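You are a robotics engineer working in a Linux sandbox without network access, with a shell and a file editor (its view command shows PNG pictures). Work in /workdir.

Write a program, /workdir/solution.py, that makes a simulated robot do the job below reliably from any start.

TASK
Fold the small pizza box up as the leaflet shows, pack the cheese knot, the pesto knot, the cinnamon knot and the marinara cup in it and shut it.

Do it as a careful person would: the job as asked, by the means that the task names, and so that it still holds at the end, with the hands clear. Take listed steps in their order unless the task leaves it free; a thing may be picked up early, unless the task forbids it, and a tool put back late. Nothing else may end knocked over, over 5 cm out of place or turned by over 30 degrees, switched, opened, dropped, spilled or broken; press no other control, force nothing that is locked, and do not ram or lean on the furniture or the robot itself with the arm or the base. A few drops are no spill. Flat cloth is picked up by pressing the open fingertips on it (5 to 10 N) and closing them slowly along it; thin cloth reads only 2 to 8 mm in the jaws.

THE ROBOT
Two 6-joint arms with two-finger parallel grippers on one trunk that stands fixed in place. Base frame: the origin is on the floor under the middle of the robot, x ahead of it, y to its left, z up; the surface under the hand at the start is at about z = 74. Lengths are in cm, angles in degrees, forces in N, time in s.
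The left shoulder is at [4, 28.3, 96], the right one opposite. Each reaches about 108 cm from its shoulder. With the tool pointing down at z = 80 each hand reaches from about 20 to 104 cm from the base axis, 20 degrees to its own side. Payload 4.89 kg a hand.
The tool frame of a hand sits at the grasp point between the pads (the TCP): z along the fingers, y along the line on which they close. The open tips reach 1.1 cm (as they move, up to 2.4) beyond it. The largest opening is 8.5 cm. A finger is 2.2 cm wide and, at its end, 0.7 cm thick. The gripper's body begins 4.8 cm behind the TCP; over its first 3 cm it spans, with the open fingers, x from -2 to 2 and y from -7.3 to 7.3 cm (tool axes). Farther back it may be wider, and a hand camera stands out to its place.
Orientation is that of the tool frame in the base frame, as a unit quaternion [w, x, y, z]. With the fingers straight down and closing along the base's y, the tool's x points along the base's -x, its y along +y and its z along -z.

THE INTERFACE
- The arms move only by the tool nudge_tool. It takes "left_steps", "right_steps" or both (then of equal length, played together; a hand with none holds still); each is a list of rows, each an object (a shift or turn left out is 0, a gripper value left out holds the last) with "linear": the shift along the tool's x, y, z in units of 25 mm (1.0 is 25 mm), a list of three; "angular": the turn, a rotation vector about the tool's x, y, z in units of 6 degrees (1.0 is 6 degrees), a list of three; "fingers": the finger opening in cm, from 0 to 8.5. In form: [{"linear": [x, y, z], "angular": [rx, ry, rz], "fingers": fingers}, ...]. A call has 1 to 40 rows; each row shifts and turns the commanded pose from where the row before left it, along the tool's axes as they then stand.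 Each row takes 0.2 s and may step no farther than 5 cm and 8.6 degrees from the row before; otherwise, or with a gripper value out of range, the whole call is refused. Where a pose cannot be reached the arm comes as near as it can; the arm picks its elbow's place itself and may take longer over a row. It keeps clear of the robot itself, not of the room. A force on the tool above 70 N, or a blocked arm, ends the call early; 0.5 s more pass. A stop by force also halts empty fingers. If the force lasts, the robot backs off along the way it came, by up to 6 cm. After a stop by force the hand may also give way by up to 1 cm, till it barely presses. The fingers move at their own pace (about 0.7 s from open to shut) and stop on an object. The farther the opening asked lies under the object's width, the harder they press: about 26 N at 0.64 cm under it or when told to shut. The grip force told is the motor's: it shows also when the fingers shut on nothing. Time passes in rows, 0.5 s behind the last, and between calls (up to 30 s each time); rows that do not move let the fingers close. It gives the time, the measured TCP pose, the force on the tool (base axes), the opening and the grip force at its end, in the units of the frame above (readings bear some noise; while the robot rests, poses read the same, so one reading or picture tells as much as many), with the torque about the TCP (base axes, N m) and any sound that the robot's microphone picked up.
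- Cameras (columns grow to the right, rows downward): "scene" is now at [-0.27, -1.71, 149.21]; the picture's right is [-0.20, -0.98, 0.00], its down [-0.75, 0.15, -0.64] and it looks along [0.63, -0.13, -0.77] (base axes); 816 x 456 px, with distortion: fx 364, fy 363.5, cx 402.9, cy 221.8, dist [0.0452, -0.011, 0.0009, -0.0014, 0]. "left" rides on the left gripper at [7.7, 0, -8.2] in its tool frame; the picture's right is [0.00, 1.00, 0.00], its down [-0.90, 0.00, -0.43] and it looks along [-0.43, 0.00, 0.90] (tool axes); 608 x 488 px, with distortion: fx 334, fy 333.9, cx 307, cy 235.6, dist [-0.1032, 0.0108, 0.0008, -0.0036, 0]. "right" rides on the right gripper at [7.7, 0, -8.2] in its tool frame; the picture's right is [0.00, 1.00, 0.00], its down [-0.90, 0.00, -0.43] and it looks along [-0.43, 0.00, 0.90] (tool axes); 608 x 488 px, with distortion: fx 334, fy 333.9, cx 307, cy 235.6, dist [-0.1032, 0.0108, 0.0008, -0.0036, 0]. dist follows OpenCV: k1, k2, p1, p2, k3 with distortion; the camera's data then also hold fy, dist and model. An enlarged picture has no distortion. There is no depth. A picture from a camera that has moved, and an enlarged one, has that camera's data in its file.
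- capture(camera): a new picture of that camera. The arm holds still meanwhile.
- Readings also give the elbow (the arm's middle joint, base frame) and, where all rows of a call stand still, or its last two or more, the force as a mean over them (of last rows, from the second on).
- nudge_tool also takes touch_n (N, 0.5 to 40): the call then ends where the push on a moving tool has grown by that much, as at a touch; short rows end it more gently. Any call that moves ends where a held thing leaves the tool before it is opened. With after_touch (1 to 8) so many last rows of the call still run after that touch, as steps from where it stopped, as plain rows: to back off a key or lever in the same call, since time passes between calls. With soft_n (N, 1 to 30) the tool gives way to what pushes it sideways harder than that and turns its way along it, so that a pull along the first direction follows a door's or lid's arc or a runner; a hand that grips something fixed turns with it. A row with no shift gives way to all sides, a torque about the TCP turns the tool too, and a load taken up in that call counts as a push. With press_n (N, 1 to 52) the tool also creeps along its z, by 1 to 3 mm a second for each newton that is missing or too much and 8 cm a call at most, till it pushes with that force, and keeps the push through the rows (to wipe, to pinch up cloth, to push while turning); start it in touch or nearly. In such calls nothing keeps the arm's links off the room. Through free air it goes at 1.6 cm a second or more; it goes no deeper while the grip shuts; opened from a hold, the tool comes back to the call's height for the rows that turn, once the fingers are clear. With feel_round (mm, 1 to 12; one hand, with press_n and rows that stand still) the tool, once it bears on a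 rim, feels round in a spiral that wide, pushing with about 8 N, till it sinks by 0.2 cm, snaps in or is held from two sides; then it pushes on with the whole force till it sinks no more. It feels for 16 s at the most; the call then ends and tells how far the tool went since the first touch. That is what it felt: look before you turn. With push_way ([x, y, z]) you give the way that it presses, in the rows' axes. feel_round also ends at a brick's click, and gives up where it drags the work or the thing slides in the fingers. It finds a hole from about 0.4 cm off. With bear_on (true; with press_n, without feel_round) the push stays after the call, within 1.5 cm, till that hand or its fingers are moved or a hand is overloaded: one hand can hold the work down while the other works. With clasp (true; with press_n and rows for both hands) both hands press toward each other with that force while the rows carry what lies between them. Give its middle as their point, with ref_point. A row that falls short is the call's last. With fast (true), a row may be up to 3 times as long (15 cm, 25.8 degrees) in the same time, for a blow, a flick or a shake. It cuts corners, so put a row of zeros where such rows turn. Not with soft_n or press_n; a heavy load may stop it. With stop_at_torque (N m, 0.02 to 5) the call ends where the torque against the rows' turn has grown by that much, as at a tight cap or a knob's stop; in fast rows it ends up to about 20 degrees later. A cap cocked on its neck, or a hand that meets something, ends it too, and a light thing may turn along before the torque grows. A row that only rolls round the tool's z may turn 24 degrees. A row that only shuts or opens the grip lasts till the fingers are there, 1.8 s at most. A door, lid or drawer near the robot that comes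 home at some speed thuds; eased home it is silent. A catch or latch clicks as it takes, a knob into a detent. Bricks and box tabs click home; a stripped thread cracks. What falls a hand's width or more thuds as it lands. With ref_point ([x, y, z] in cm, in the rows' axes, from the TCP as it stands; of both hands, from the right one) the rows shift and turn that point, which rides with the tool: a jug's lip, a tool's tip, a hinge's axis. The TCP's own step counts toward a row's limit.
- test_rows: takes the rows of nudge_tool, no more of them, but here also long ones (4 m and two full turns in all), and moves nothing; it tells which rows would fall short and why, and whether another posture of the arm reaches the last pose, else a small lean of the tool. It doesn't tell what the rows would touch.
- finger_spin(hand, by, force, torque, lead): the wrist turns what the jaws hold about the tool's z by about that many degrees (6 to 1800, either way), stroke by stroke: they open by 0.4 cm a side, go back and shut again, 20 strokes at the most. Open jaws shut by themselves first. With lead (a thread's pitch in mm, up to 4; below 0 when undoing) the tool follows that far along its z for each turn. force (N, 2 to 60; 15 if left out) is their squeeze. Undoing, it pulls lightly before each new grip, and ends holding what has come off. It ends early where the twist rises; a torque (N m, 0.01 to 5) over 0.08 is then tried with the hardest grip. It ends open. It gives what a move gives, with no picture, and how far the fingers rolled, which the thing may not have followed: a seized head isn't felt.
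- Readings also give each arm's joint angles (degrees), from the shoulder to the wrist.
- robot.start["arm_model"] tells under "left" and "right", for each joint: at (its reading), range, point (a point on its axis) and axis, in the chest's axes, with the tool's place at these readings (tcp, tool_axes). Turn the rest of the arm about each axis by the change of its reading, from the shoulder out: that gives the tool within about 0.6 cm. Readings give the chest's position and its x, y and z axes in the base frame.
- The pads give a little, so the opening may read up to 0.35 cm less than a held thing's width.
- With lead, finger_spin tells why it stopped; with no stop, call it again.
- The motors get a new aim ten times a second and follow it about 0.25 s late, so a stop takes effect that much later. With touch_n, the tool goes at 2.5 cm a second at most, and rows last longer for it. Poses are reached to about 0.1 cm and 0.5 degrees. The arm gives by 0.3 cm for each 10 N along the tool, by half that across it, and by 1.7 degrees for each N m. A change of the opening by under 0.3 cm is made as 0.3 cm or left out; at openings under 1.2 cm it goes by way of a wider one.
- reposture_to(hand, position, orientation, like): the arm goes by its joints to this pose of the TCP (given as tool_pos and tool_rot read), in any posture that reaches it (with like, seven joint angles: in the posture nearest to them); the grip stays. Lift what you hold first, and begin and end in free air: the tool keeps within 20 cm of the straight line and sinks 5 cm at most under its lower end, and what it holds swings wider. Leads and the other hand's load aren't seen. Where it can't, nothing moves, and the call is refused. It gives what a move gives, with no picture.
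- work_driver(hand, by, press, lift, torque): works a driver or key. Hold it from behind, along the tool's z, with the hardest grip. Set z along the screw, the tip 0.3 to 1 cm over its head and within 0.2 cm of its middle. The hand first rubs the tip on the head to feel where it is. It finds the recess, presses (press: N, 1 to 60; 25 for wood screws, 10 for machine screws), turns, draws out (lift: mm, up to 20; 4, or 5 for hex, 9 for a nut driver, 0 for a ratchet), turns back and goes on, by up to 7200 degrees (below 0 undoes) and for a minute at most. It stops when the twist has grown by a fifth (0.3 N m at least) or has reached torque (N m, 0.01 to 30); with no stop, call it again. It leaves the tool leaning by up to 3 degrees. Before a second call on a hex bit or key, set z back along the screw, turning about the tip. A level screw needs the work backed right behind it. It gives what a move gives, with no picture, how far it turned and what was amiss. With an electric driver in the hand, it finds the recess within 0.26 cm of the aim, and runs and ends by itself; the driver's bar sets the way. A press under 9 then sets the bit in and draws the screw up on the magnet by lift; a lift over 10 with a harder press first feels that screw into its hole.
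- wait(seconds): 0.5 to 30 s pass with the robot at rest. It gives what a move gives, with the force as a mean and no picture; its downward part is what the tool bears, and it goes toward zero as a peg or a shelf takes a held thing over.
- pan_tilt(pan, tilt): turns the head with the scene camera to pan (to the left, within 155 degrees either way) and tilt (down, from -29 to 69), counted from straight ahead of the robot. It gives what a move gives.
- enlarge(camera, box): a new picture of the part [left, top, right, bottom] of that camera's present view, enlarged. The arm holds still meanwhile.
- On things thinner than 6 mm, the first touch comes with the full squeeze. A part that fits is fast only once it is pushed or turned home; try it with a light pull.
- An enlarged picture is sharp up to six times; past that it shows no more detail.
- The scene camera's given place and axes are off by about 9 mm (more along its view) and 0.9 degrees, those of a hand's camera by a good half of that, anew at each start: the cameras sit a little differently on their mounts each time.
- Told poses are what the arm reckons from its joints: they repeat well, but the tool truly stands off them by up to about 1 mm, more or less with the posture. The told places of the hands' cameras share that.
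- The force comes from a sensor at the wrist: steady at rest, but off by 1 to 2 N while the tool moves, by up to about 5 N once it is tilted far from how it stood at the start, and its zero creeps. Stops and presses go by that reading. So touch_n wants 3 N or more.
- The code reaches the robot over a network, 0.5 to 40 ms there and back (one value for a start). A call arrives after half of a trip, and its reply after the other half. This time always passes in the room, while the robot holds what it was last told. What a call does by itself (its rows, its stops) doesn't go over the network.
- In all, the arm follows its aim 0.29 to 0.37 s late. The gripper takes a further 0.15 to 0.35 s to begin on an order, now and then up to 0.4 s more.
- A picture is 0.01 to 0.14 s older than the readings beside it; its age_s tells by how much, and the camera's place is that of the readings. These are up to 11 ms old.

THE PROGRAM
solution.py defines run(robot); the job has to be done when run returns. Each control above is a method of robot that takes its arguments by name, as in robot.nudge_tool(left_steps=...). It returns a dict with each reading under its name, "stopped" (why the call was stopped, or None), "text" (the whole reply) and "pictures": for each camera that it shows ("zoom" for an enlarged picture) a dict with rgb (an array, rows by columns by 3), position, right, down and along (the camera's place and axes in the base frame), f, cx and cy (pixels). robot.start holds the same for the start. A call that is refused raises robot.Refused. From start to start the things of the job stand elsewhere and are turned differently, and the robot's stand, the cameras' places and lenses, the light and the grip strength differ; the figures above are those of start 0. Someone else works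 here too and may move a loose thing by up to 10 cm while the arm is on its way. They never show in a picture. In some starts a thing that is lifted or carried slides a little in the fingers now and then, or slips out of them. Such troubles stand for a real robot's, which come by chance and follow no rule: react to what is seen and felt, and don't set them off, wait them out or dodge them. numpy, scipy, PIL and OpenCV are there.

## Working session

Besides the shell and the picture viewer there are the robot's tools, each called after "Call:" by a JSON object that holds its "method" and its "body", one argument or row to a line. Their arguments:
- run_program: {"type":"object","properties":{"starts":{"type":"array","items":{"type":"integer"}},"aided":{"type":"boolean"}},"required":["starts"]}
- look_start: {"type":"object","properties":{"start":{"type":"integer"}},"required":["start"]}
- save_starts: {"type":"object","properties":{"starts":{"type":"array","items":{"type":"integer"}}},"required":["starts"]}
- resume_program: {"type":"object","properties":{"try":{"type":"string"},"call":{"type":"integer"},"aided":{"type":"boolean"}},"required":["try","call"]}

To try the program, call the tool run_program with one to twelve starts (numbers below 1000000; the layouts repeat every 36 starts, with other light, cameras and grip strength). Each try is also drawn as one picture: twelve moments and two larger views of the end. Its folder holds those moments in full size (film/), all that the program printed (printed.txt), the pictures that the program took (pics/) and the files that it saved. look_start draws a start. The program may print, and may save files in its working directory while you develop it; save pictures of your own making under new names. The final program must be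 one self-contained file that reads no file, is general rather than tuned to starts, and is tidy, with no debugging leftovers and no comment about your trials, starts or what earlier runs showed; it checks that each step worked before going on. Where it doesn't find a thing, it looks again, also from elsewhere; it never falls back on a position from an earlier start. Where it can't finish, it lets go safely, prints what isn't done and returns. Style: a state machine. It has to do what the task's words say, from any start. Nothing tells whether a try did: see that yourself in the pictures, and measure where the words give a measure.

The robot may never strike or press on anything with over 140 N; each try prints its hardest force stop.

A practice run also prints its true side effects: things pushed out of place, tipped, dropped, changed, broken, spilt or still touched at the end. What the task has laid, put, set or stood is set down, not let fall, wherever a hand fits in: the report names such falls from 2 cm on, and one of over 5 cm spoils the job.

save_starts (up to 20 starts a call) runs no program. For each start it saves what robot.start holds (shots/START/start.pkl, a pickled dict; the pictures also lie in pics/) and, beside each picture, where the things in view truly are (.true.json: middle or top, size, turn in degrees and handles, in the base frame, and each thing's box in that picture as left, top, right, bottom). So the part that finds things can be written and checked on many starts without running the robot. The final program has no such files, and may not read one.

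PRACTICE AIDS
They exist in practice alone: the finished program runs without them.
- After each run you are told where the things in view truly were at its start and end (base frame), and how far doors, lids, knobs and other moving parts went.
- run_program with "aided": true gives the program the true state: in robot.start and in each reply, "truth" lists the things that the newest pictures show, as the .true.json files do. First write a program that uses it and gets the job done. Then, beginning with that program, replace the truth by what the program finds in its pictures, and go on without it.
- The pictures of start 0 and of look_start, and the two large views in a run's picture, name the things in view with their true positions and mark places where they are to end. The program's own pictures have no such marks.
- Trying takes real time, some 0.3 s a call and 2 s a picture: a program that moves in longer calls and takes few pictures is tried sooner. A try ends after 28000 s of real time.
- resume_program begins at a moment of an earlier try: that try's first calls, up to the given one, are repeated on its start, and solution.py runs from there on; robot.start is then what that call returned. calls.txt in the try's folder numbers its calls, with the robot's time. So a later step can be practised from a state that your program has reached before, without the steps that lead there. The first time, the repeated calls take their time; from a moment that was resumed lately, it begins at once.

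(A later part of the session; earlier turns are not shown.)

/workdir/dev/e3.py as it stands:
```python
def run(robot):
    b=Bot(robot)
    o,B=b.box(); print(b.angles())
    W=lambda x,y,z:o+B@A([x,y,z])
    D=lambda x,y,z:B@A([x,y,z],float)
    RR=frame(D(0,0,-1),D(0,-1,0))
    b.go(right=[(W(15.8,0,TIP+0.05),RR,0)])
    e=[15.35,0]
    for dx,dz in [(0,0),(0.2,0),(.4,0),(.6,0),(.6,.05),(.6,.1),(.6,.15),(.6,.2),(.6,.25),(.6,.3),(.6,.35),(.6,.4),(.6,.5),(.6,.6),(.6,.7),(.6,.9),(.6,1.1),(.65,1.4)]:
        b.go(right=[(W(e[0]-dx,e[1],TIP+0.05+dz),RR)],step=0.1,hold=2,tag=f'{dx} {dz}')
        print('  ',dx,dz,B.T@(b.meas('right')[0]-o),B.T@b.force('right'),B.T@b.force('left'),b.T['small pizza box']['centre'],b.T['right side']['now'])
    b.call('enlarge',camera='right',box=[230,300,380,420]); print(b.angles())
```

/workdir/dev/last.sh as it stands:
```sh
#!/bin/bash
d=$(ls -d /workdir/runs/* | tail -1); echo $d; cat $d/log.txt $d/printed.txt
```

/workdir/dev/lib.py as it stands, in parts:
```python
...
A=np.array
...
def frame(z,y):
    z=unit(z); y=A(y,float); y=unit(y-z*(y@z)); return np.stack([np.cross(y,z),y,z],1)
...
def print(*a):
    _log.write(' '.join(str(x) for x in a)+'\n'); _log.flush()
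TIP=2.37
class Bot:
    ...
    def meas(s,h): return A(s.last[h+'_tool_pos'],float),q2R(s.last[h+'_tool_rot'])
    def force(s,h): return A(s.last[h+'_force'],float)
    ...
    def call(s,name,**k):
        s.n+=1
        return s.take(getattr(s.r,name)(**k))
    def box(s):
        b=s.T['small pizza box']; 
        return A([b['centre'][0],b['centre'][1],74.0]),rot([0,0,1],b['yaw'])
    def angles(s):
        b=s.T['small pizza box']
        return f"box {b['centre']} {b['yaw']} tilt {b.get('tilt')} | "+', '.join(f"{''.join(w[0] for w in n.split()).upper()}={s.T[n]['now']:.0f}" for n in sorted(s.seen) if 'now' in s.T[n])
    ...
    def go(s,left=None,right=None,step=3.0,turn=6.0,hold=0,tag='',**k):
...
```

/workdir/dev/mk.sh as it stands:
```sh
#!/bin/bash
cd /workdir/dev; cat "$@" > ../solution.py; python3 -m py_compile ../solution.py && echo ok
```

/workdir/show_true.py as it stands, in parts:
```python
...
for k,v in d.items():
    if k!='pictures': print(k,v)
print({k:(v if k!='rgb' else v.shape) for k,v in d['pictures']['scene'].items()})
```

```bash
cd /workdir/dev; cat > vis.py <<'E'
import numpy as np, cv2, pickle, json
def project(pic,P):
    P=np.asarray(P,float); d=P-np.asarray(pic['position'])
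    z=d@np.asarray(pic['along']); z=np.where(z>1e-3,z,1e-3)
    x=d@np.asarray(pic['right'])/z; y=d@np.asarray(pic['down'])/z
    if 'dist' in pic:
        k1,k2,p1,p2,k3=pic['dist']; r2=x*x+y*y; g=1+r2*(k1+r2*(k2+r2*k3))
        bad=r2>2.5
        x,y=x*g+2*p1*x*y+p2*(r2+2*x*x), y*g+p1*(r2+2*y*y)+2*p2*x*y
        x=np.where(bad,1e3,x)
    return np.stack([pic['cx']+pic['f']*x,pic['cy']+pic.get('fy',pic['f'])*y],-1)
def topview(pic,x0,x1,y0,y1,res,z=74):
    xs=np.arange(x1,x0,-res); ys=np.arange(y1,y0,-res)
    X,Y=np.meshgrid(xs,ys,indexing='ij')
    uv=project(pic,np.stack([X,Y,np.full_like(X,z)],-1)).astype(np.float32)
    return cv2.remap(pic['rgb'],uv[...,0],uv[...,1],cv2.INTER_LINEAR)
def truth(s):
    T={}
    for c in ['scene','left','right']:
        for t in json.load(open(f'/workdir/shots/{s}/pics/000_{c}.true.json'))['things']: T[t['name']]=t
    return T
def start(s): return pickle.load(open(f'/workdir/shots/{s}/start.pkl','rb'))
def loadpic(path):
    from PIL import Image
    d=json.load(open(path[:-4]+'.json')); d={k:(np.array(v) if isinstance(v,list) else v) for k,v in d.items()}
    d['rgb']=np.array(Image.open(path).convert('RGB')); return d
E
cat > tv.py <<'E'
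from vis import *
from PIL import Image
res=0.5
for k in range(2):
    tiles=[]
    for s in range(18*k,18*k+18):
        d=start(s); T=truth(s)
        im=topview(d['pictures']['scene'],0,135,-115,65,res).copy()
        px=lambda x,y:(int((65-y)/res),int((135-x)/res))
        cv2.circle(im,px(6,42),int(92/res),(0,255,255),1); cv2.circle(im,px(6,-42),int(92/res),(255,0,255),1)
        b=T['small pizza box']; a=np.radians(b['yaw']); R=np.array([[np.cos(a),-np.sin(a)],[np.sin(a),np.cos(a)]])
        for rect in ([(-14.3,-20.5),(14.3,-20.5),(14.3,37.5),(-14.3,37.5)],[(-9,-9.6),(9,-9.6),(9,9.6),(-9,9.6)]):
            cv2.polylines(im,[np.array([px(*(R@p+b['centre'][:2])) for p in np.array(rect)])],True,(255,255,0),1)
        cv2.putText(im,str(s),(5,20),0,0.7,(255,255,255),2)
        tiles.append(im)
    tiles+= [tiles[0]*0]*2
    Image.fromarray(np.vstack([np.hstack(tiles[i*5:i*5+5]) for i in range(4)])).save(f'/workdir/pics/tv{k}.png')
E
python3 tv.py
```

```text
(no output)
```

View /workdir/pics/tv0.png

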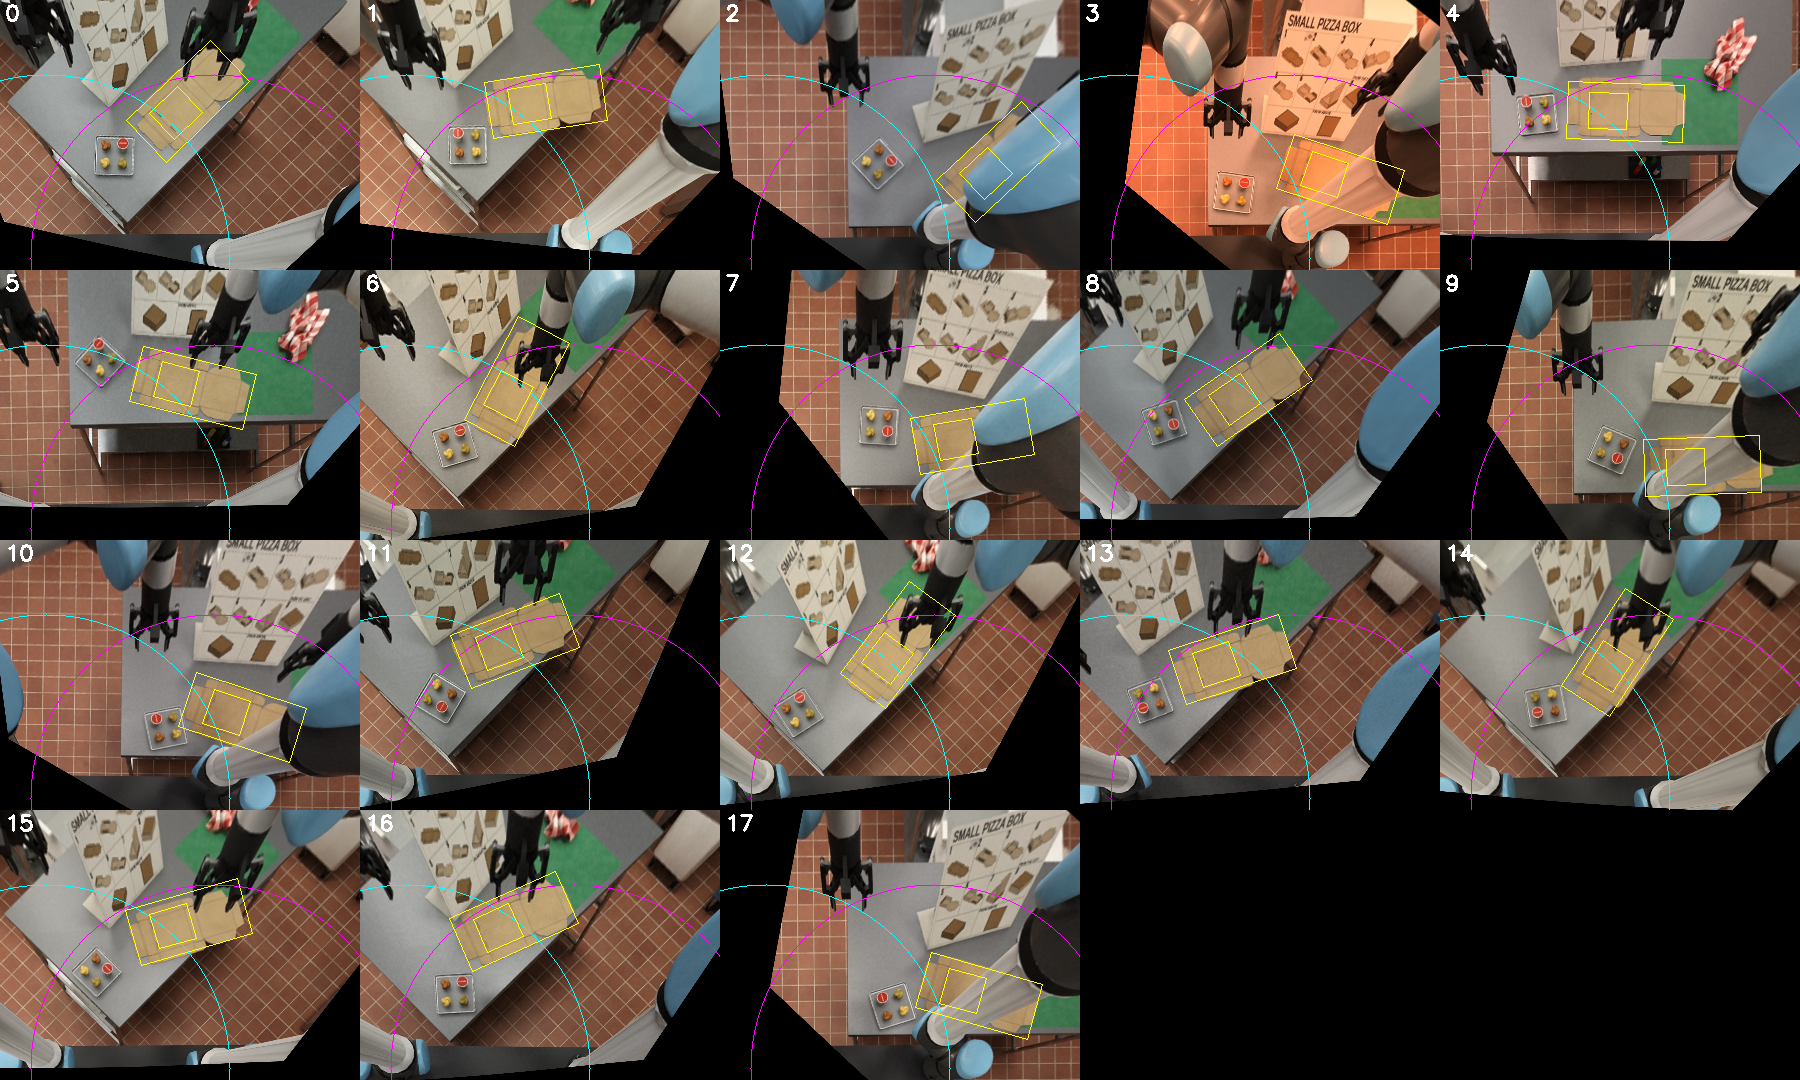

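View /workdir/pics/tv1.png

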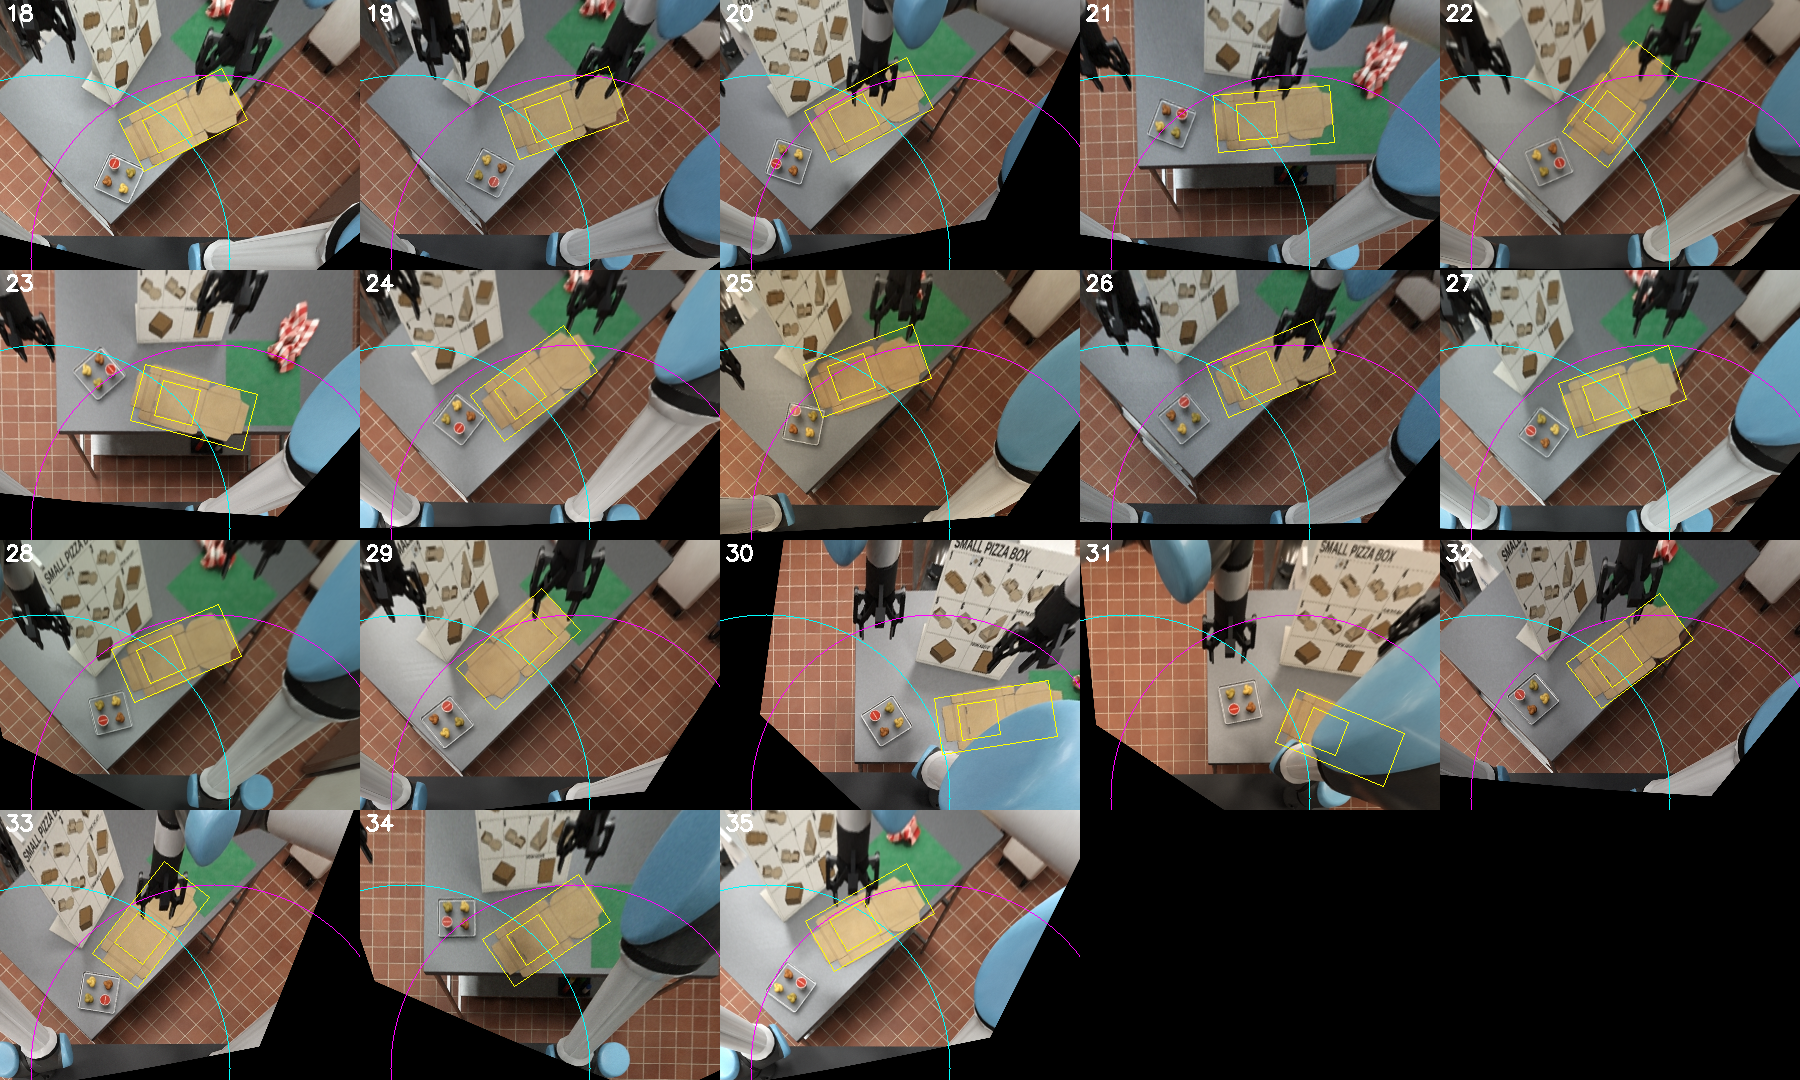

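```bash
cd /workdir/dev; cat > e3.py <<'E'
def run(robot):
    b=Bot(robot)
    o,B=b.box(); print(b.angles())
    W=lambda x,y,z:o+B@A([x,y,z])
    D=lambda x,y,z:B@A([x,y,z],float)
    RR=frame(D(0,0,-1),D(0,-1,0))
    b.go(right=[(W(15.8,0,TIP+0.02),RR,0)])
    def rep(t):
        p=B.T@(b.meas('right')[0]-o); F=B.T@b.force('right'); a=b.T['right side']['now']; c=np.radians(a)
        print('  ',t,p,F,'N %.1f T %.1f'%(F[0]*np.cos(c)+F[2]*np.sin(c),F[0]*np.sin(c)-F[2]*np.cos(c)),B.T@b.force('left'),b.T['small pizza box']['centre'],a)
    b.go(right=[(W(14.2,0,TIP-0.03),RR,0)],step=0.2,hold=1); rep('push')
    for a in [3,6,9,12,15,20,25,30,35,40]:
        t=np.radians(a)
        b.go(right=[(W(14.2-5.1+5.1*np.cos(t),0,TIP+0.3+5.3*np.sin(t)),RR)],step=0.3)
        rep(a)
    p=b.cmd['right'][0]
    b.go(right=[(p+D(3,0,0),RR)],hold=2); rep('release')
    b.call('wait',seconds=5); rep('wait')
E
./mk.sh lib.py e3.py
```

```text
ok
```

Call:
{"method": "resume_program", "body": {
  "try": "006_start13",
  "call": 4,
  "aided": true
}}

```text
start 13: the program ran to its end; ended at 31 s after 14 calls; force stops 0; side effects: knot box is still touched; picture: runs/008_start13/film.png
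truly, at the start (base frame, cm): small pizza box middle [72.6, -3.1, 74.1], turned -162.0 degrees; cheese knot middle [60.9, 28.3, 75.7], turned 111.0 degrees; small pizza box inside top [72.7, -3.3, 74.3], turned -162.0 degrees; pesto knot middle [57.9, 36.1, 75.7], turned 161.0 degrees; cinnamon knot middle [53.1, 25.3, 75.7], turned -149.0 degrees; marinara cup middle [50.0, 33.1, 75.7], turned 111.0 degrees; small pizza box right side middle [61.5, -6.7, 74.1], turned to 0.0 degrees (shut 90.0, open 0.0); order tray middle [55.5, 30.7, 74.6], turned 111.0 degrees; small pizza box right front ear middle [57.8, 5.0, 74.1], turned to -0.0 degrees (shut 90.0, open 0.0); small pizza box right back ear middle [65.2, -18.3, 74.1], turned to 0.0 degrees (shut 90.0, open 0.0); small pizza box front wall middle [68.9, 8.5, 74.1], turned to -0.0 degrees (shut 90.0, open 0.0); small pizza box wall top middle [68.1, 11.3, 74.1], turned to -0.0 degrees (shut 90.0, open 0.0); small pizza box back wall middle [76.3, -14.8, 74.1], turned to -0.0 degrees (shut 90.0, open 0.0); small pizza box inner wall middle [67.2, 14.0, 74.1], turned to 0.0 degrees (shut 90.0, open 0.0); small pizza box right lid wing middle [69.8, -29.5, 74.1], turned to 0.0 degrees (shut 90.0, open 0.0); small pizza box left side middle [83.8, 0.4, 74.1], turned to -0.0 degrees (shut 90.0, open 0.0)
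truly, at the end (base frame, cm): small pizza box middle [73.3, -2.9, 74.1], turned -162.0 degrees; cheese knot middle [60.9, 28.3, 75.7], turned 111.0 degrees; small pizza box inside top [73.3, -3.1, 74.3], turned -162.0 degrees; pesto knot middle [57.9, 36.1, 75.7], turned 161.0 degrees; cinnamon knot middle [53.1, 25.3, 75.7], turned -149.0 degrees; marinara cup middle [50.0, 33.1, 75.7], turned 111.0 degrees; small pizza box right side middle [62.2, -6.5, 74.9], turned to 17.7 degrees (shut 90.0, open 0.0); small pizza box left side middle [84.5, 0.6, 74.2], turned to 0.0 degrees (shut 90.0, open 0.0); small pizza box front wall middle [69.6, 8.7, 74.2], turned to 0.1 degrees (shut 90.0, open 0.0); small pizza box wall top middle [68.7, 11.5, 74.2], turned to -0.0 degrees (shut 90.0, open 0.0); small pizza box right back ear middle [66.0, -18.1, 74.9], turned to 0.0 degrees (shut 90.0, open 0.0); small pizza box back wall middle [77.0, -14.6, 74.1], turned to 0.0 degrees (shut 90.0, open 0.0); small pizza box right front ear middle [58.5, 5.2, 74.9], turned to 0.1 degrees (shut 90.0, open 0.0); small pizza box left front ear middle [80.7, 12.3, 74.2], turned to 0.1 degrees (shut 90.0, open 0.0); small pizza box inner wall middle [67.8, 14.2, 74.2], turned to -0.0 degrees (shut 90.0, open 0.0); small pizza box left back ear middle [88.1, -11.0, 74.2], turned to 0.1 degrees (shut 90.0, open 0.0)
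truly, parts that move: small pizza box right side turns from 90 (shut) to 0 (open) degrees: 0 at the start, 0 to 45.1 on the way, 17.7 at the end; small pizza box right front ear turns from 90 (shut) to 0 (open) degrees: -0 at the start, -0 to 0.1 on the way, 0.1 at the end; small pizza box right back ear turns from 90 (shut) to 0 (open) degrees: 0 at the start, 0 to 0 on the way, 0 at the end; small pizza box front wall turns from 90 (shut) to 0 (open) degrees: -0 at the start, -0 to 0.1 on the way, 0.1 at the end; small pizza box wall top turns from 90 (shut) to 0 (open) degrees: -0 at the start, -0 to -0 on the way, -0 at the end; small pizza box back wall turns from 90 (shut) to 0 (open) degrees: -0 at the start, -0 to -0 on the way, 0 at the end; small pizza box inner wall turns from 90 (shut) to 0 (open) degrees: 0 at the start, 0 to 0 on the way, -0 at the end; small pizza box right lid wing turns from 90 (shut) to 0 (open) degrees: 0 at the start, 0 to 0 on the way, 0 at the end
```

```bash
/workdir/dev/last.sh | grep -v '^\['
```

```text
/workdir/runs/008_start13
box [72.6, -3.1, 74.1] -162.0 tilt 0 | BW=0, FW=0, IW=-0, LBE=0, LFE=0, LS=0, RBE=0, RFE=0, RS=0, WT=-0
   push [14.75  0.06  2.4 ] [19.97  2.24  8.1 ] N 20.0 T -8.1 [-2.04 -6.59 34.1 ] [73.2, -2.9, 74.1] -0.0
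   3 [14.7   0.05  2.52] [16.7   0.25 -0.5 ] N 16.7 T 0.9 [-3.18 -5.59 33.8 ] [73.2, -2.9, 74.1] 1.4
   6 [14.66  0.08  2.86] [17.34  2.25 -0.8 ] N 17.2 T 2.3 [-3.75 -5.72 34.2 ] [73.3, -2.9, 74.1] 5.1
   9 [14.61  0.07  3.1 ] [14.97  2.39 -1.2 ] N 14.7 T 3.3 [-3.78 -5.82 34.3 ] [73.3, -2.9, 74.1] 8.0
   12 [14.57  0.06  3.4 ] [14.75  2.67 -1.7 ] N 14.1 T 4.5 [-3.72 -5.63 34.4 ] [73.3, -2.9, 74.1] 11.2
   15 [14.49  0.08  3.61] [15.83  2.11 -1.8 ] N 15.0 T 5.5 [-4.29 -5.44 34.2 ] [73.3, -2.9, 74.1] 13.6
   20 [14.38  0.07  4.03] [15.83  2.11 -0.9 ] N 14.7 T 5.9 [-3.97 -5.75 34.2 ] [73.3, -2.9, 74.1] 18.7
   25 [14.14  0.09  4.63] [16.43  2.34  1.3 ] N 15.4 T 6.0 [-4.35 -5.63 34.  ] [73.3, -2.9, 74.1] 25.8
   30 [13.88  0.07  5.17] [13.68  1.65  2.3 ] N 12.7 T 5.5 [-4.39 -5.41 34.1 ] [73.3, -2.9, 74.1] 32.8
   35 [13.58  0.1   5.6 ] [12.45  0.79  3.3 ] N 11.8 T 5.2 [-4.23 -4.62 33.8 ] [73.3, -2.9, 74.1] 38.5
   40 [13.21  0.09  6.02] [11.37  1.67  4.4 ] N 11.1 T 4.9 [-4.29 -5.12 33.9 ] [73.3, -2.9, 74.1] 45.1
   release [15.91  0.04  5.95] [-0.1   0.03  0.4 ] N 0.0 T -0.4 [-3.88 -5.78 34.3 ] [73.3, -2.9, 74.1] 17.7
   wait [15.91  0.04  5.95] [-0.03  0.22  0.1 ] N -0.0 T -0.1 [-4.01 -5.53 34.4 ] [73.3, -2.9, 74.1] 17.7
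```

```bash
cd /workdir/dev; cat > e3.py <<'E'
def run(robot):
    b=Bot(robot)
    o,B=b.box(); print(b.angles())
    W=lambda x,y,z:o+B@A([x,y,z])
    D=lambda x,y,z:B@A([x,y,z],float)
    def rep(t):
        p=B.T@(b.meas('right')[0]-o); F=B.T@b.force('right'); a=b.T['right side']['now']; c=np.radians(a)
        print('  ',t,p,F,'N %.1f T %.1f'%(F[0]*np.cos(c)+F[2]*np.sin(c),F[0]*np.sin(c)-F[2]*np.cos(c)),b.T['small pizza box']['centre'],a)
    def pose(a,r,tilt):
        # tip's middle at angle a, radius r, 0.9 behind the wall; fingers close in the plane of the fold
        t=np.radians(a); u=np.radians(tilt)
        R=frame(D(-np.sin(u),0,-np.cos(u)),D(-1,0,0))
        tip=W(9.15+r*np.cos(t)+0.85*np.sin(t),4,0.15+r*np.sin(t)-0.85*np.cos(t))
        return (tip-R[:,2]*TIP,R)
    R=pose(0,0,40)[1]
    b.go(right=[(W(18,4,8),R),(W(16,4,0.7)-R[:,2]*TIP,R)],tag='in')
    b.go(right=[pose(20,4.2,40),pose(30,4.0,40)],step=0.5); rep(30)
    b.go(right=[pose(a,4.0,40) for a in(40,50,60)],step=0.5); rep(60)
    for top in (75,90,105,120,135,150):
        b.go(right=[pose(a,4.0,40) for a in(top-30,top-15,top)][(1 if top==75 else 0):],step=0.7); rep(top)
        b.go(right=[pose(a,4.0,40) for a in(top-15,top-30,top-45,top-55)],step=0.7); rep('back')
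    b.call('wait',seconds=20); rep('wait')
    b.call('capture',camera='scene')
E
./mk.sh lib.py e3.py
```

```text
ok
```

Call:
{"method": "resume_program", "body": {
  "try": "008_start13",
  "call": 18,
  "aided": true
}}

```text
start 13: the program ran to its end; ended at 86 s after 17 calls; force stops 0; side effects: knot box is still touched; knot box right side is still touched; picture: runs/009_start13/film.png
truly, at the start (base frame, cm): small pizza box middle [72.6, -3.1, 74.1], turned -162.0 degrees; cheese knot middle [60.9, 28.3, 75.7], turned 111.0 degrees; small pizza box inside top [72.7, -3.3, 74.3], turned -162.0 degrees; pesto knot middle [57.9, 36.1, 75.7], turned 161.0 degrees; cinnamon knot middle [53.1, 25.3, 75.7], turned -149.0 degrees; marinara cup middle [50.0, 33.1, 75.7], turned 111.0 degrees; small pizza box right side middle [61.5, -6.7, 74.1], turned to 0.0 degrees (shut 90.0, open 0.0); order tray middle [55.5, 30.7, 74.6], turned 111.0 degrees; small pizza box right front ear middle [57.8, 5.0, 74.1], turned to -0.0 degrees (shut 90.0, open 0.0); small pizza box right back ear middle [65.2, -18.3, 74.1], turned to 0.0 degrees (shut 90.0, open 0.0); small pizza box front wall middle [68.9, 8.5, 74.1], turned to -0.0 degrees (shut 90.0, open 0.0); small pizza box wall top middle [68.1, 11.3, 74.1], turned to -0.0 degrees (shut 90.0, open 0.0); small pizza box back wall middle [76.3, -14.8, 74.1], turned to -0.0 degrees (shut 90.0, open 0.0); small pizza box inner wall middle [67.2, 14.0, 74.1], turned to 0.0 degrees (shut 90.0, open 0.0); small pizza box right lid wing middle [69.8, -29.5, 74.1], turned to 0.0 degrees (shut 90.0, open 0.0); small pizza box left side middle [83.8, 0.4, 74.1], turned to -0.0 degrees (shut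 90.0, open 0.0)
truly, at the end (base frame, cm): small pizza box middle [73.4, -2.9, 74.1], turned -162.0 degrees; cheese knot middle [60.9, 28.3, 75.7], turned 111.0 degrees; small pizza box inside top [73.5, -3.1, 74.3], turned -162.0 degrees; pesto knot middle [57.9, 36.1, 75.7], turned 161.0 degrees; cinnamon knot middle [53.1, 25.3, 75.7], turned -149.0 degrees; marinara cup middle [50.0, 33.1, 75.7], turned 111.0 degrees; small pizza box right side middle [64.7, -5.8, 76.7], turned to 89.3 degrees (shut 90.0, open 0.0); small pizza box right back ear middle [68.4, -17.4, 76.7], turned to -1.1 degrees (shut 90.0, open 0.0); small pizza box left side middle [84.6, 0.7, 74.2], turned to 0.0 degrees (shut 90.0, open 0.0); small pizza box front wall middle [69.6, 8.7, 74.2], turned to 0.0 degrees (shut 90.0, open 0.0); small pizza box wall top middle [68.7, 11.4, 74.2], turned to -0.0 degrees (shut 90.0, open 0.0); small pizza box back wall middle [77.2, -14.6, 74.1], turned to 0.0 degrees (shut 90.0, open 0.0); small pizza box left front ear middle [80.8, 12.3, 74.2], turned to 0.1 degrees (shut 90.0, open 0.0); small pizza box right front ear middle [60.8, 5.8, 76.7], turned to -1.1 degrees (shut 90.0, open 0.0); small pizza box inner wall middle [67.9, 14.1, 74.2], turned to -0.0 degrees (shut 90.0, open 0.0); small pizza box left back ear middle [88.3, -10.9, 74.2], turned to 0.1 degrees (shut 90.0, open 0.0)
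truly, parts that move: small pizza box right side turns from 90 (shut) to 0 (open) degrees: 0 at the start, 0 to 136.4 on the way, 89.3 at the end; small pizza box right front ear turns from 90 (shut) to 0 (open) degrees: -0 at the start, -3 to 0.1 on the way, -1.1 at the end; small pizza box right back ear turns from 90 (shut) to 0 (open) degrees: 0 at the start, -3 to 0 on the way, -1.1 at the end; small pizza box front wall turns from 90 (shut) to 0 (open) degrees: -0 at the start, -0 to 0.1 on the way, 0 at the end; small pizza box wall top turns from 90 (shut) to 0 (open) degrees: -0 at the start, -0 to -0 on the way, -0 at the end; small pizza box back wall turns from 90 (shut) to 0 (open) degrees: -0 at the start, -0 to -0 on the way, 0 at the end; small pizza box inner wall turns from 90 (shut) to 0 (open) degrees: 0 at the start, 0 to 0 on the way, -0 at the end; small pizza box right lid wing turns from 90 (shut) to 0 (open) degrees: 0 at the start, 0 to 0 on the way, 0 at the end
```

```bash
/workdir/dev/last.sh | grep -v '^\[.*gf=[0-9.]* $'; tail -3 /workdir/runs/008_start13/calls.txt
```

```text
/workdir/runs/009_start13
box [73.3, -2.9, 74.1] -162.0 tilt 0 | BW=0, FW=0, IW=-0, LBE=0, LFE=0, LS=0, RBE=0, RFE=0, RS=18, WT=-0
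   30 [15.22  4.06  3.57] [22.31  1.69  6.6 ] N 22.6 T 5.4 [73.4, -2.9, 74.1] 29.9
   60 [13.67  4.06  5.24] [11.19  0.15  3.9 ] N 9.6 T 7.0 [73.4, -2.9, 74.1] 55.3
   75 [12.68  4.06  5.78] [ 8.1  -0.32  2.6 ] N 5.3 T 6.6 [73.4, -2.9, 74.1] 68.9
   back [15.52  4.07  3.  ] [26.99  2.17 10.2 ] N 28.8 T 1.2 [73.5, -2.9, 74.1] 23.0
   90 [11.69  4.04  6.  ] [ 5.31  0.48 -0.5 ] N 0.3 T 5.3 [73.5, -2.9, 74.1] 81.6
   back [14.84  4.07  4.07] [15.79  3.28 10.  ] N 18.6 T 2.1 [73.5, -2.9, 74.1] 38.8
   105 [10.61  4.05  6.  ] [ 4.78 -0.19 -2.3 ] N -2.7 T 4.6 [73.5, -2.9, 74.1] 94.9
   back [14.09  4.04  4.83] [7.77 0.63 5.6 ] N 9.2 T 2.7 [73.5, -2.9, 74.1] 52.4
   120 [9.51 4.03 5.79] [ 4.59 -0.44 -3.  ] N -4.4 T 3.3 [73.5, -2.9, 74.1] 109.7
   back [13.23  4.05  5.39] [ 3.9  -1.27  2.4 ] N 3.8 T 2.5 [73.5, -2.9, 74.1] 64.4
   135 [8.64 4.03 5.34] [ 4.75 -0.91 -2.9 ] N -5.0 T 2.4 [73.5, -2.9, 74.1] 122.7
   back [12.24  4.04  5.79] [ 1.65 -1.06 -0.5 ] N -0.1 T 1.7 [73.5, -2.9, 74.1] 76.4
   150 [7.86 4.02 4.7 ] [ 6.84 -0.96  0.4 ] N -4.7 T 5.0 [73.5, -2.9, 74.1] 136.4
   back [11.17  4.03  5.96] [ 0.9  -1.45 -2.5 ] N -2.5 T 0.9 [73.5, -2.9, 74.1] 89.0
   wait [11.18  4.03  5.96] [ 1.65 -1.38 -2.5 ] N -2.5 T 1.7 [73.4, -2.9, 74.1] 89.3
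16 24.7 s nudge_tool
17 25.9 s nudge_tool
18 31.5 s wait
```

View /workdir/runs/009_start13/film.png

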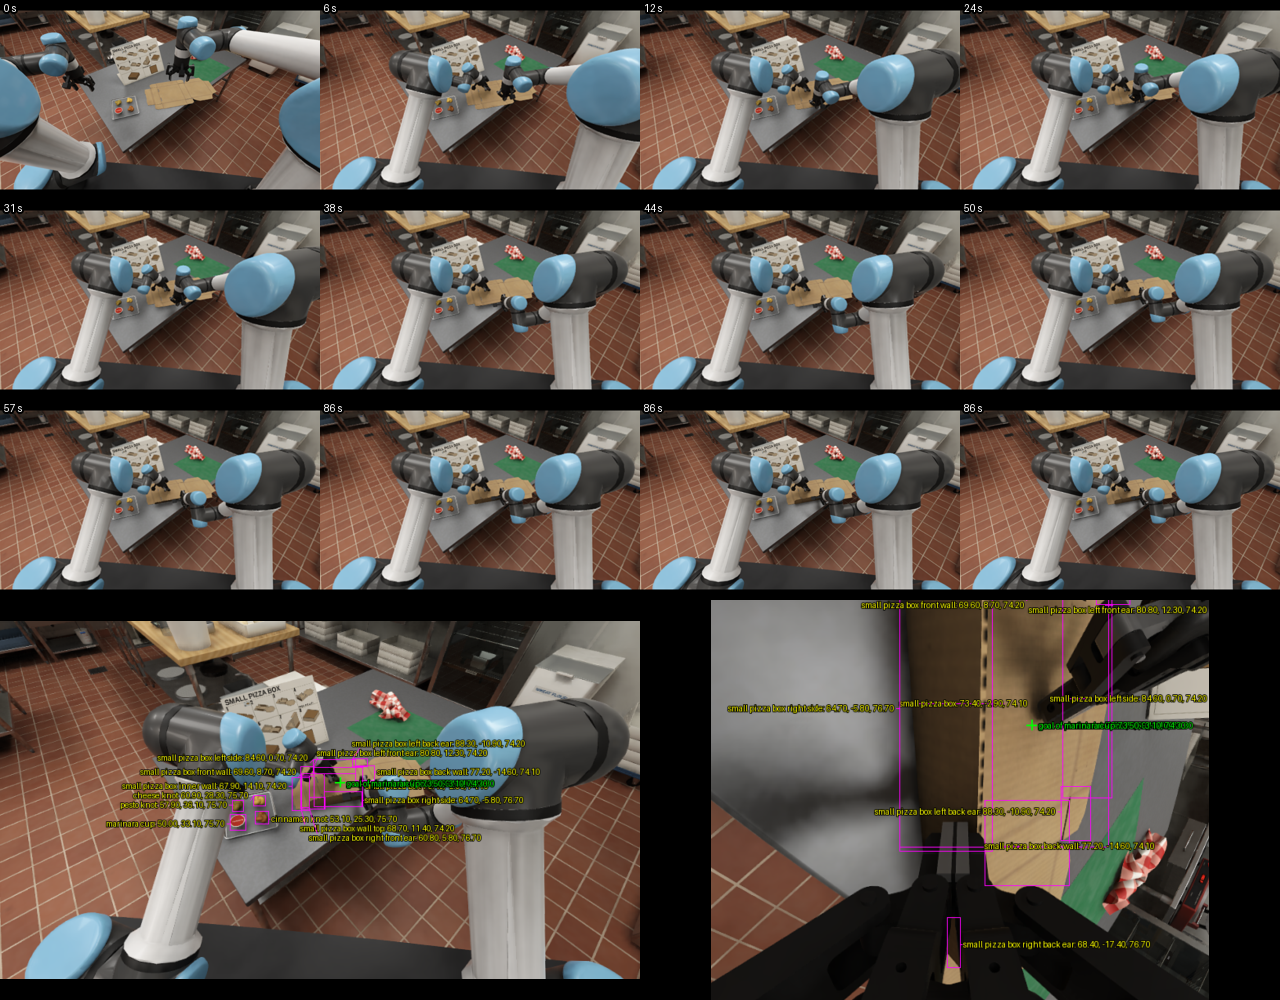

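```bash
cd /workdir/dev; cat > e3.py <<'E'
def run(robot):
    b=Bot(robot)
    o,B=b.box(); print(b.angles())
    W=lambda x,y,z:o+B@A([x,y,z])
    D=lambda x,y,z:B@A([x,y,z],float)
    def rep(t):
        p=B.T@(b.meas('right')[0]-o); F=B.T@b.force('right'); a=b.T['right side']['now']; c=np.radians(a)
        print('  ',t,p,F,'N %.1f T %.1f'%(F[0]*np.cos(c)+F[2]*np.sin(c),F[0]*np.sin(c)-F[2]*np.cos(c)),b.T['small pizza box']['centre'],a)
    def pose(a,r,tilt):
        t=np.radians(a); u=np.radians(tilt)
        R=frame(D(-np.sin(u),0,-np.cos(u)),D(-1,0,0))
        tip=W(9.15+r*np.cos(t)+0.85*np.sin(t),4,0.15+r*np.sin(t)-0.85*np.cos(t))
        return (tip-R[:,2]*TIP,R)
    R=pose(0,0,40)[1]
    b.go(right=[(W(18,4,8),R),(W(16,4,0.7)-R[:,2]*TIP,R)],tag='in')
    b.go(right=[pose(15,5.2,40),pose(30,5.0,40)],step=0.5); rep(30)
    b.go(right=[pose(a,4.5,40) for a in(40,50,60)],step=0.5); rep(60)
    for top in (75,90,105,120,135,150,165):
        b.go(right=[pose(a,4.2,40) for a in(top-45,top-30,top-15,top)][(2 if top==75 else 0):],step=0.7); rep(top)
        w=[pose(a,4.2,40) for a in(top-15,top-30,top-45)]
        b.go(right=w+[(w[-1][0]+D(5,0,0),R)],step=0.7); rep('back')
    b.call('wait',seconds=20); rep('wait')
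    b.call('capture',camera='scene')
E
./mk.sh lib.py e3.py
```

```text
ok
```

Call:
{"method": "resume_program", "body": {
  "try": "008_start13",
  "call": 18,
  "aided": true
}}

```text
start 13: the program ran to its end; ended at 107 s after 19 calls; force stops 0; side effects: knot box is still touched; picture: runs/010_start13/film.png
truly, at the start (base frame, cm): small pizza box middle [72.6, -3.1, 74.1], turned -162.0 degrees; cheese knot middle [60.9, 28.3, 75.7], turned 111.0 degrees; small pizza box inside top [72.7, -3.3, 74.3], turned -162.0 degrees; pesto knot middle [57.9, 36.1, 75.7], turned 161.0 degrees; cinnamon knot middle [53.1, 25.3, 75.7], turned -149.0 degrees; marinara cup middle [50.0, 33.1, 75.7], turned 111.0 degrees; small pizza box right side middle [61.5, -6.7, 74.1], turned to 0.0 degrees (shut 90.0, open 0.0); order tray middle [55.5, 30.7, 74.6], turned 111.0 degrees; small pizza box right front ear middle [57.8, 5.0, 74.1], turned to -0.0 degrees (shut 90.0, open 0.0); small pizza box right back ear middle [65.2, -18.3, 74.1], turned to 0.0 degrees (shut 90.0, open 0.0); small pizza box front wall middle [68.9, 8.5, 74.1], turned to -0.0 degrees (shut 90.0, open 0.0); small pizza box wall top middle [68.1, 11.3, 74.1], turned to -0.0 degrees (shut 90.0, open 0.0); small pizza box back wall middle [76.3, -14.8, 74.1], turned to -0.0 degrees (shut 90.0, open 0.0); small pizza box inner wall middle [67.2, 14.0, 74.1], turned to 0.0 degrees (shut 90.0, open 0.0); small pizza box right lid wing middle [69.8, -29.5, 74.1], turned to 0.0 degrees (shut 90.0, open 0.0); small pizza box left side middle [83.8, 0.4, 74.1], turned to -0.0 degrees (shut 90.0, open 0.0)
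truly, at the end (base frame, cm): small pizza box middle [73.3, -3.0, 74.1], turned -162.0 degrees; cheese knot middle [60.9, 28.3, 75.7], turned 111.0 degrees; small pizza box inside top [73.3, -3.2, 74.3], turned -162.0 degrees; pesto knot middle [57.9, 36.1, 75.7], turned 161.0 degrees; cinnamon knot middle [53.1, 25.3, 75.7], turned -149.0 degrees; marinara cup middle [50.0, 33.1, 75.7], turned 111.0 degrees; small pizza box right side middle [64.0, -6.0, 76.7], turned to 77.4 degrees (shut 90.0, open 0.0); small pizza box right back ear middle [67.2, -17.7, 76.5], turned to -10.5 degrees (shut 90.0, open 0.0); small pizza box left side middle [84.4, 0.6, 74.2], turned to 0.0 degrees (shut 90.0, open 0.0); small pizza box front wall middle [69.6, 8.6, 74.2], turned to 0.0 degrees (shut 90.0, open 0.0); small pizza box wall top middle [68.7, 11.4, 74.2], turned to -0.0 degrees (shut 90.0, open 0.0); small pizza box back wall middle [77.0, -14.7, 74.1], turned to 0.0 degrees (shut 90.0, open 0.0); small pizza box left front ear middle [80.7, 12.2, 74.2], turned to 0.0 degrees (shut 90.0, open 0.0); small pizza box right front ear middle [59.8, 5.5, 76.5], turned to -10.5 degrees (shut 90.0, open 0.0); small pizza box inner wall middle [67.8, 14.1, 74.2], turned to -0.0 degrees (shut 90.0, open 0.0); small pizza box left back ear middle [88.1, -11.0, 74.2], turned to 0.1 degrees (shut 90.0, open 0.0)
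truly, parts that move: small pizza box right side turns from 90 (shut) to 0 (open) degrees: 0 at the start, 0 to 146.2 on the way, 77.4 at the end; small pizza box right front ear turns from 90 (shut) to 0 (open) degrees: -0 at the start, -23.7 to 0.1 on the way, -10.5 at the end; small pizza box right back ear turns from 90 (shut) to 0 (open) degrees: 0 at the start, -23.7 to 0 on the way, -10.5 at the end; small pizza box front wall turns from 90 (shut) to 0 (open) degrees: -0 at the start, -0 to 0.1 on the way, 0 at the end; small pizza box wall top turns from 90 (shut) to 0 (open) degrees: -0 at the start, -0 to -0 on the way, -0 at the end; small pizza box back wall turns from 90 (shut) to 0 (open) degrees: -0 at the start, -0 to -0 on the way, 0 at the end; small pizza box inner wall turns from 90 (shut) to 0 (open) degrees: 0 at the start, 0 to 0 on the way, -0 at the end; small pizza box right lid wing turns from 90 (shut) to 0 (open) degrees: 0 at the start, 0 to 0 on the way, 0 at the end
```

```bash
/workdir/dev/last.sh | grep -v '^\[.*gf=[0-9.]* $'
```

```text
/workdir/runs/010_start13
box [73.3, -2.9, 74.1] -162.0 tilt 0 | BW=0, FW=0, IW=-0, LBE=0, LFE=0, LS=0, RBE=0, RFE=0, RS=18, WT=-0
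   30 [15.47  4.02  3.61] [ 2.45 -2.16 -5.  ] N -0.2 T 5.6 [73.3, -3.0, 74.1] 28.5
   60 [13.77  4.01  5.34] [ 4.63 -1.61 -6.  ] N -2.5 T 7.2 [73.3, -3.0, 74.1] 56.8
   75 [12.74  4.03  5.83] [ 5.32 -0.78 -3.7 ] N -1.8 T 6.2 [73.3, -3.0, 74.1] 70.9
   back [19.73  4.04  3.27] [ 0.58 -1.45 -3.5 ] N -1.2 T 3.3 [73.3, -3.0, 74.1] 29.2
   90 [11.67  3.98  6.08] [ 4.91 -1.7  -3.4 ] N -2.9 T 5.2 [73.3, -3.0, 74.1] 84.4
   back [19.17  3.99  4.38] [ 0.42 -1.61 -3.6 ] N -2.0 T 3.0 [73.3, -3.0, 74.1] 40.7
   105 [10.46  4.03  6.19] [ 4.03 -1.2  -4.9 ] N -5.5 T 3.2 [73.3, -3.0, 74.1] 99.6
   back [18.47  4.01  5.18] [ 0.23 -1.55 -3.8 ] N -2.7 T 2.7 [73.3, -3.0, 74.1] 48.9
   120 [9.41 4.02 5.92] [ 4.57 -1.8  -3.4 ] N -4.9 T 2.9 [73.3, -3.0, 74.1] 112.8
   back [17.49  4.06  5.79] [-0.02 -1.36 -3.4 ] N -2.8 T 1.9 [73.3, -3.0, 74.1] 56.0
   135 [8.34 4.03 5.53] [ 4.35 -1.83 -3.1 ] N -5.1 T 1.6 [73.3, -3.0, 74.1] 127.1
   back [16.45  4.01  6.15] [ 0.01 -1.58 -3.5 ] N -3.1 T 1.6 [73.3, -3.0, 74.1] 63.7
   150 [7.62 4.03 4.93] [ 7.51 -1.49  1.4 ] N -4.7 T 6.0 [73.3, -3.0, 74.1] 138.4
   back [15.32  4.02  6.23] [-0.27 -1.49 -3.5 ] N -3.4 T 0.9 [73.3, -3.0, 74.1] 70.7
   165 [7.23 4.03 4.48] [15.27  1.03 10.4 ] N -6.9 T 17.1 [73.3, -3.0, 74.1] 146.2
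   back [14.3   4.02  5.95] [ 0.24 -1.86 -3.5 ] N -3.4 T 1.0 [73.3, -3.0, 74.1] 77.4
   wait [14.31  4.    5.96] [-0.05 -1.77 -3.4 ] N -3.3 T 0.7 [73.3, -3.0, 74.1] 77.4
```

```bash
cd /workdir/dev; cat > e4.py <<'E'
def run(robot):
    b=Bot(robot)
    o,B=b.box(); print(b.angles())
    W=lambda x,y,z:o+B@A([x,y,z])
    D=lambda x,y,z:B@A([x,y,z],float)
    b.go(left=[(A([45,50,110.]),b.cmd['left'][1])])
    u=np.radians(25.5)
    R=frame(D(np.sin(u),0,-np.cos(u)),D(0,-1,0))
    R=frame(D(0,0,-1),D(0,-1,0))
    for y in (-8,8,25):
        b.go(right=[(W(0,y,27),R)],hold=2)
        b.call('capture',camera='right')
        b.call('enlarge',camera='right',box=[170,40,440,300])
E
./mk.sh lib.py e4.py
```

```text
ok
```

Call:
{"method": "run_program", "body": {
  "starts": [13],
  "aided": true
}}

```text
start 13: the program ran to its end; ended at 9 s after 10 calls; force stops 0; side effects: none; picture: runs/011_start13/film.png
truly, at the start (base frame, cm): small pizza box middle [72.6, -3.1, 74.1], turned -162.0 degrees; cheese knot middle [60.9, 28.3, 75.7], turned 111.0 degrees; small pizza box inside top [72.7, -3.3, 74.3], turned -162.0 degrees; pesto knot middle [57.9, 36.1, 75.7], turned 161.0 degrees; cinnamon knot middle [53.1, 25.3, 75.7], turned -149.0 degrees; marinara cup middle [50.0, 33.1, 75.7], turned 111.0 degrees; small pizza box right side middle [61.5, -6.7, 74.1], turned to 0.0 degrees (shut 90.0, open 0.0); order tray middle [55.5, 30.7, 74.6], turned 111.0 degrees; small pizza box right front ear middle [57.8, 5.0, 74.1], turned to -0.0 degrees (shut 90.0, open 0.0); small pizza box right back ear middle [65.2, -18.3, 74.1], turned to 0.0 degrees (shut 90.0, open 0.0); small pizza box front wall middle [68.9, 8.5, 74.1], turned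 to -0.0 degrees (shut 90.0, open 0.0); small pizza box wall top middle [68.1, 11.3, 74.1], turned to -0.0 degrees (shut 90.0, open 0.0); small pizza box back wall middle [76.3, -14.8, 74.1], turned to -0.0 degrees (shut 90.0, open 0.0); small pizza box inner wall middle [67.2, 14.0, 74.1], turned to 0.0 degrees (shut 90.0, open 0.0); small pizza box right lid wing middle [69.8, -29.5, 74.1], turned to 0.0 degrees (shut 90.0, open 0.0); small pizza box left side middle [83.8, 0.4, 74.1], turned to -0.0 degrees (shut 90.0, open 0.0)
truly, at the end (base frame, cm): small pizza box middle [72.6, -3.1, 74.1], turned -162.0 degrees; cheese knot middle [60.9, 28.3, 75.7], turned 111.0 degrees; small pizza box inside top [72.7, -3.3, 74.3], turned -162.0 degrees; pesto knot middle [57.9, 36.1, 75.7], turned 161.0 degrees; cinnamon knot middle [53.1, 25.3, 75.7], turned -149.0 degrees; marinara cup middle [50.0, 33.1, 75.7], turned 111.0 degrees; small pizza box lid middle [79.9, -25.9, 74.1], turned to -0.0 degrees (shut 90.0, open 0.0); small pizza box lid flap middle [83.3, -36.7, 74.1], turned to 0.0 degrees (shut 90.0, open 0.0); small pizza box left lid wing middle [90.2, -23.0, 74.1], turned to 0.0 degrees (shut 90.0, open 0.0); small pizza box right lid wing middle [69.8, -29.5, 74.1], turned to 0.0 degrees (shut 90.0, open 0.0); small pizza box back wall middle [76.3, -14.8, 74.1], turned to -0.0 degrees (shut 90.0, open 0.0); small pizza box left back ear middle [87.5, -11.2, 74.1], turned to 0.0 degrees (shut 90.0, open 0.0); small pizza box right back ear middle [65.2, -18.3, 74.1], turned to 0.0 degrees (shut 90.0, open 0.0); small pizza box left side middle [83.8, 0.4, 74.1], turned to -0.0 degrees (shut 90.0, open 0.0); small pizza box right side middle [61.5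, -6.7, 74.1], turned to 0.0 degrees (shut 90.0, open 0.0); order tray middle [55.5, 30.7, 74.6], turned 111.0 degrees
truly, parts that move: small pizza box right side turns from 90 (shut) to 0 (open) degrees: 0 at the start, 0 to 0 on the way, 0 at the end; small pizza box right front ear turns from 90 (shut) to 0 (open) degrees: -0 at the start, -0 to -0 on the way, -0 at the end; small pizza box right back ear turns from 90 (shut) to 0 (open) degrees: 0 at the start, 0 to 0 on the way, 0 at the end; small pizza box front wall turns from 90 (shut) to 0 (open) degrees: -0 at the start, -0 to -0 on the way, -0 at the end; small pizza box wall top turns from 90 (shut) to 0 (open) degrees: -0 at the start, -0 to -0 on the way, -0 at the end; small pizza box back wall turns from 90 (shut) to 0 (open) degrees: -0 at the start, -0 to -0 on the way, -0 at the end; small pizza box inner wall turns from 90 (shut) to 0 (open) degrees: 0 at the start, 0 to 0 on the way, 0 at the end; small pizza box right lid wing turns from 90 (shut) to 0 (open) degrees: 0 at the start, 0 to 0 on the way, 0 at the end
```

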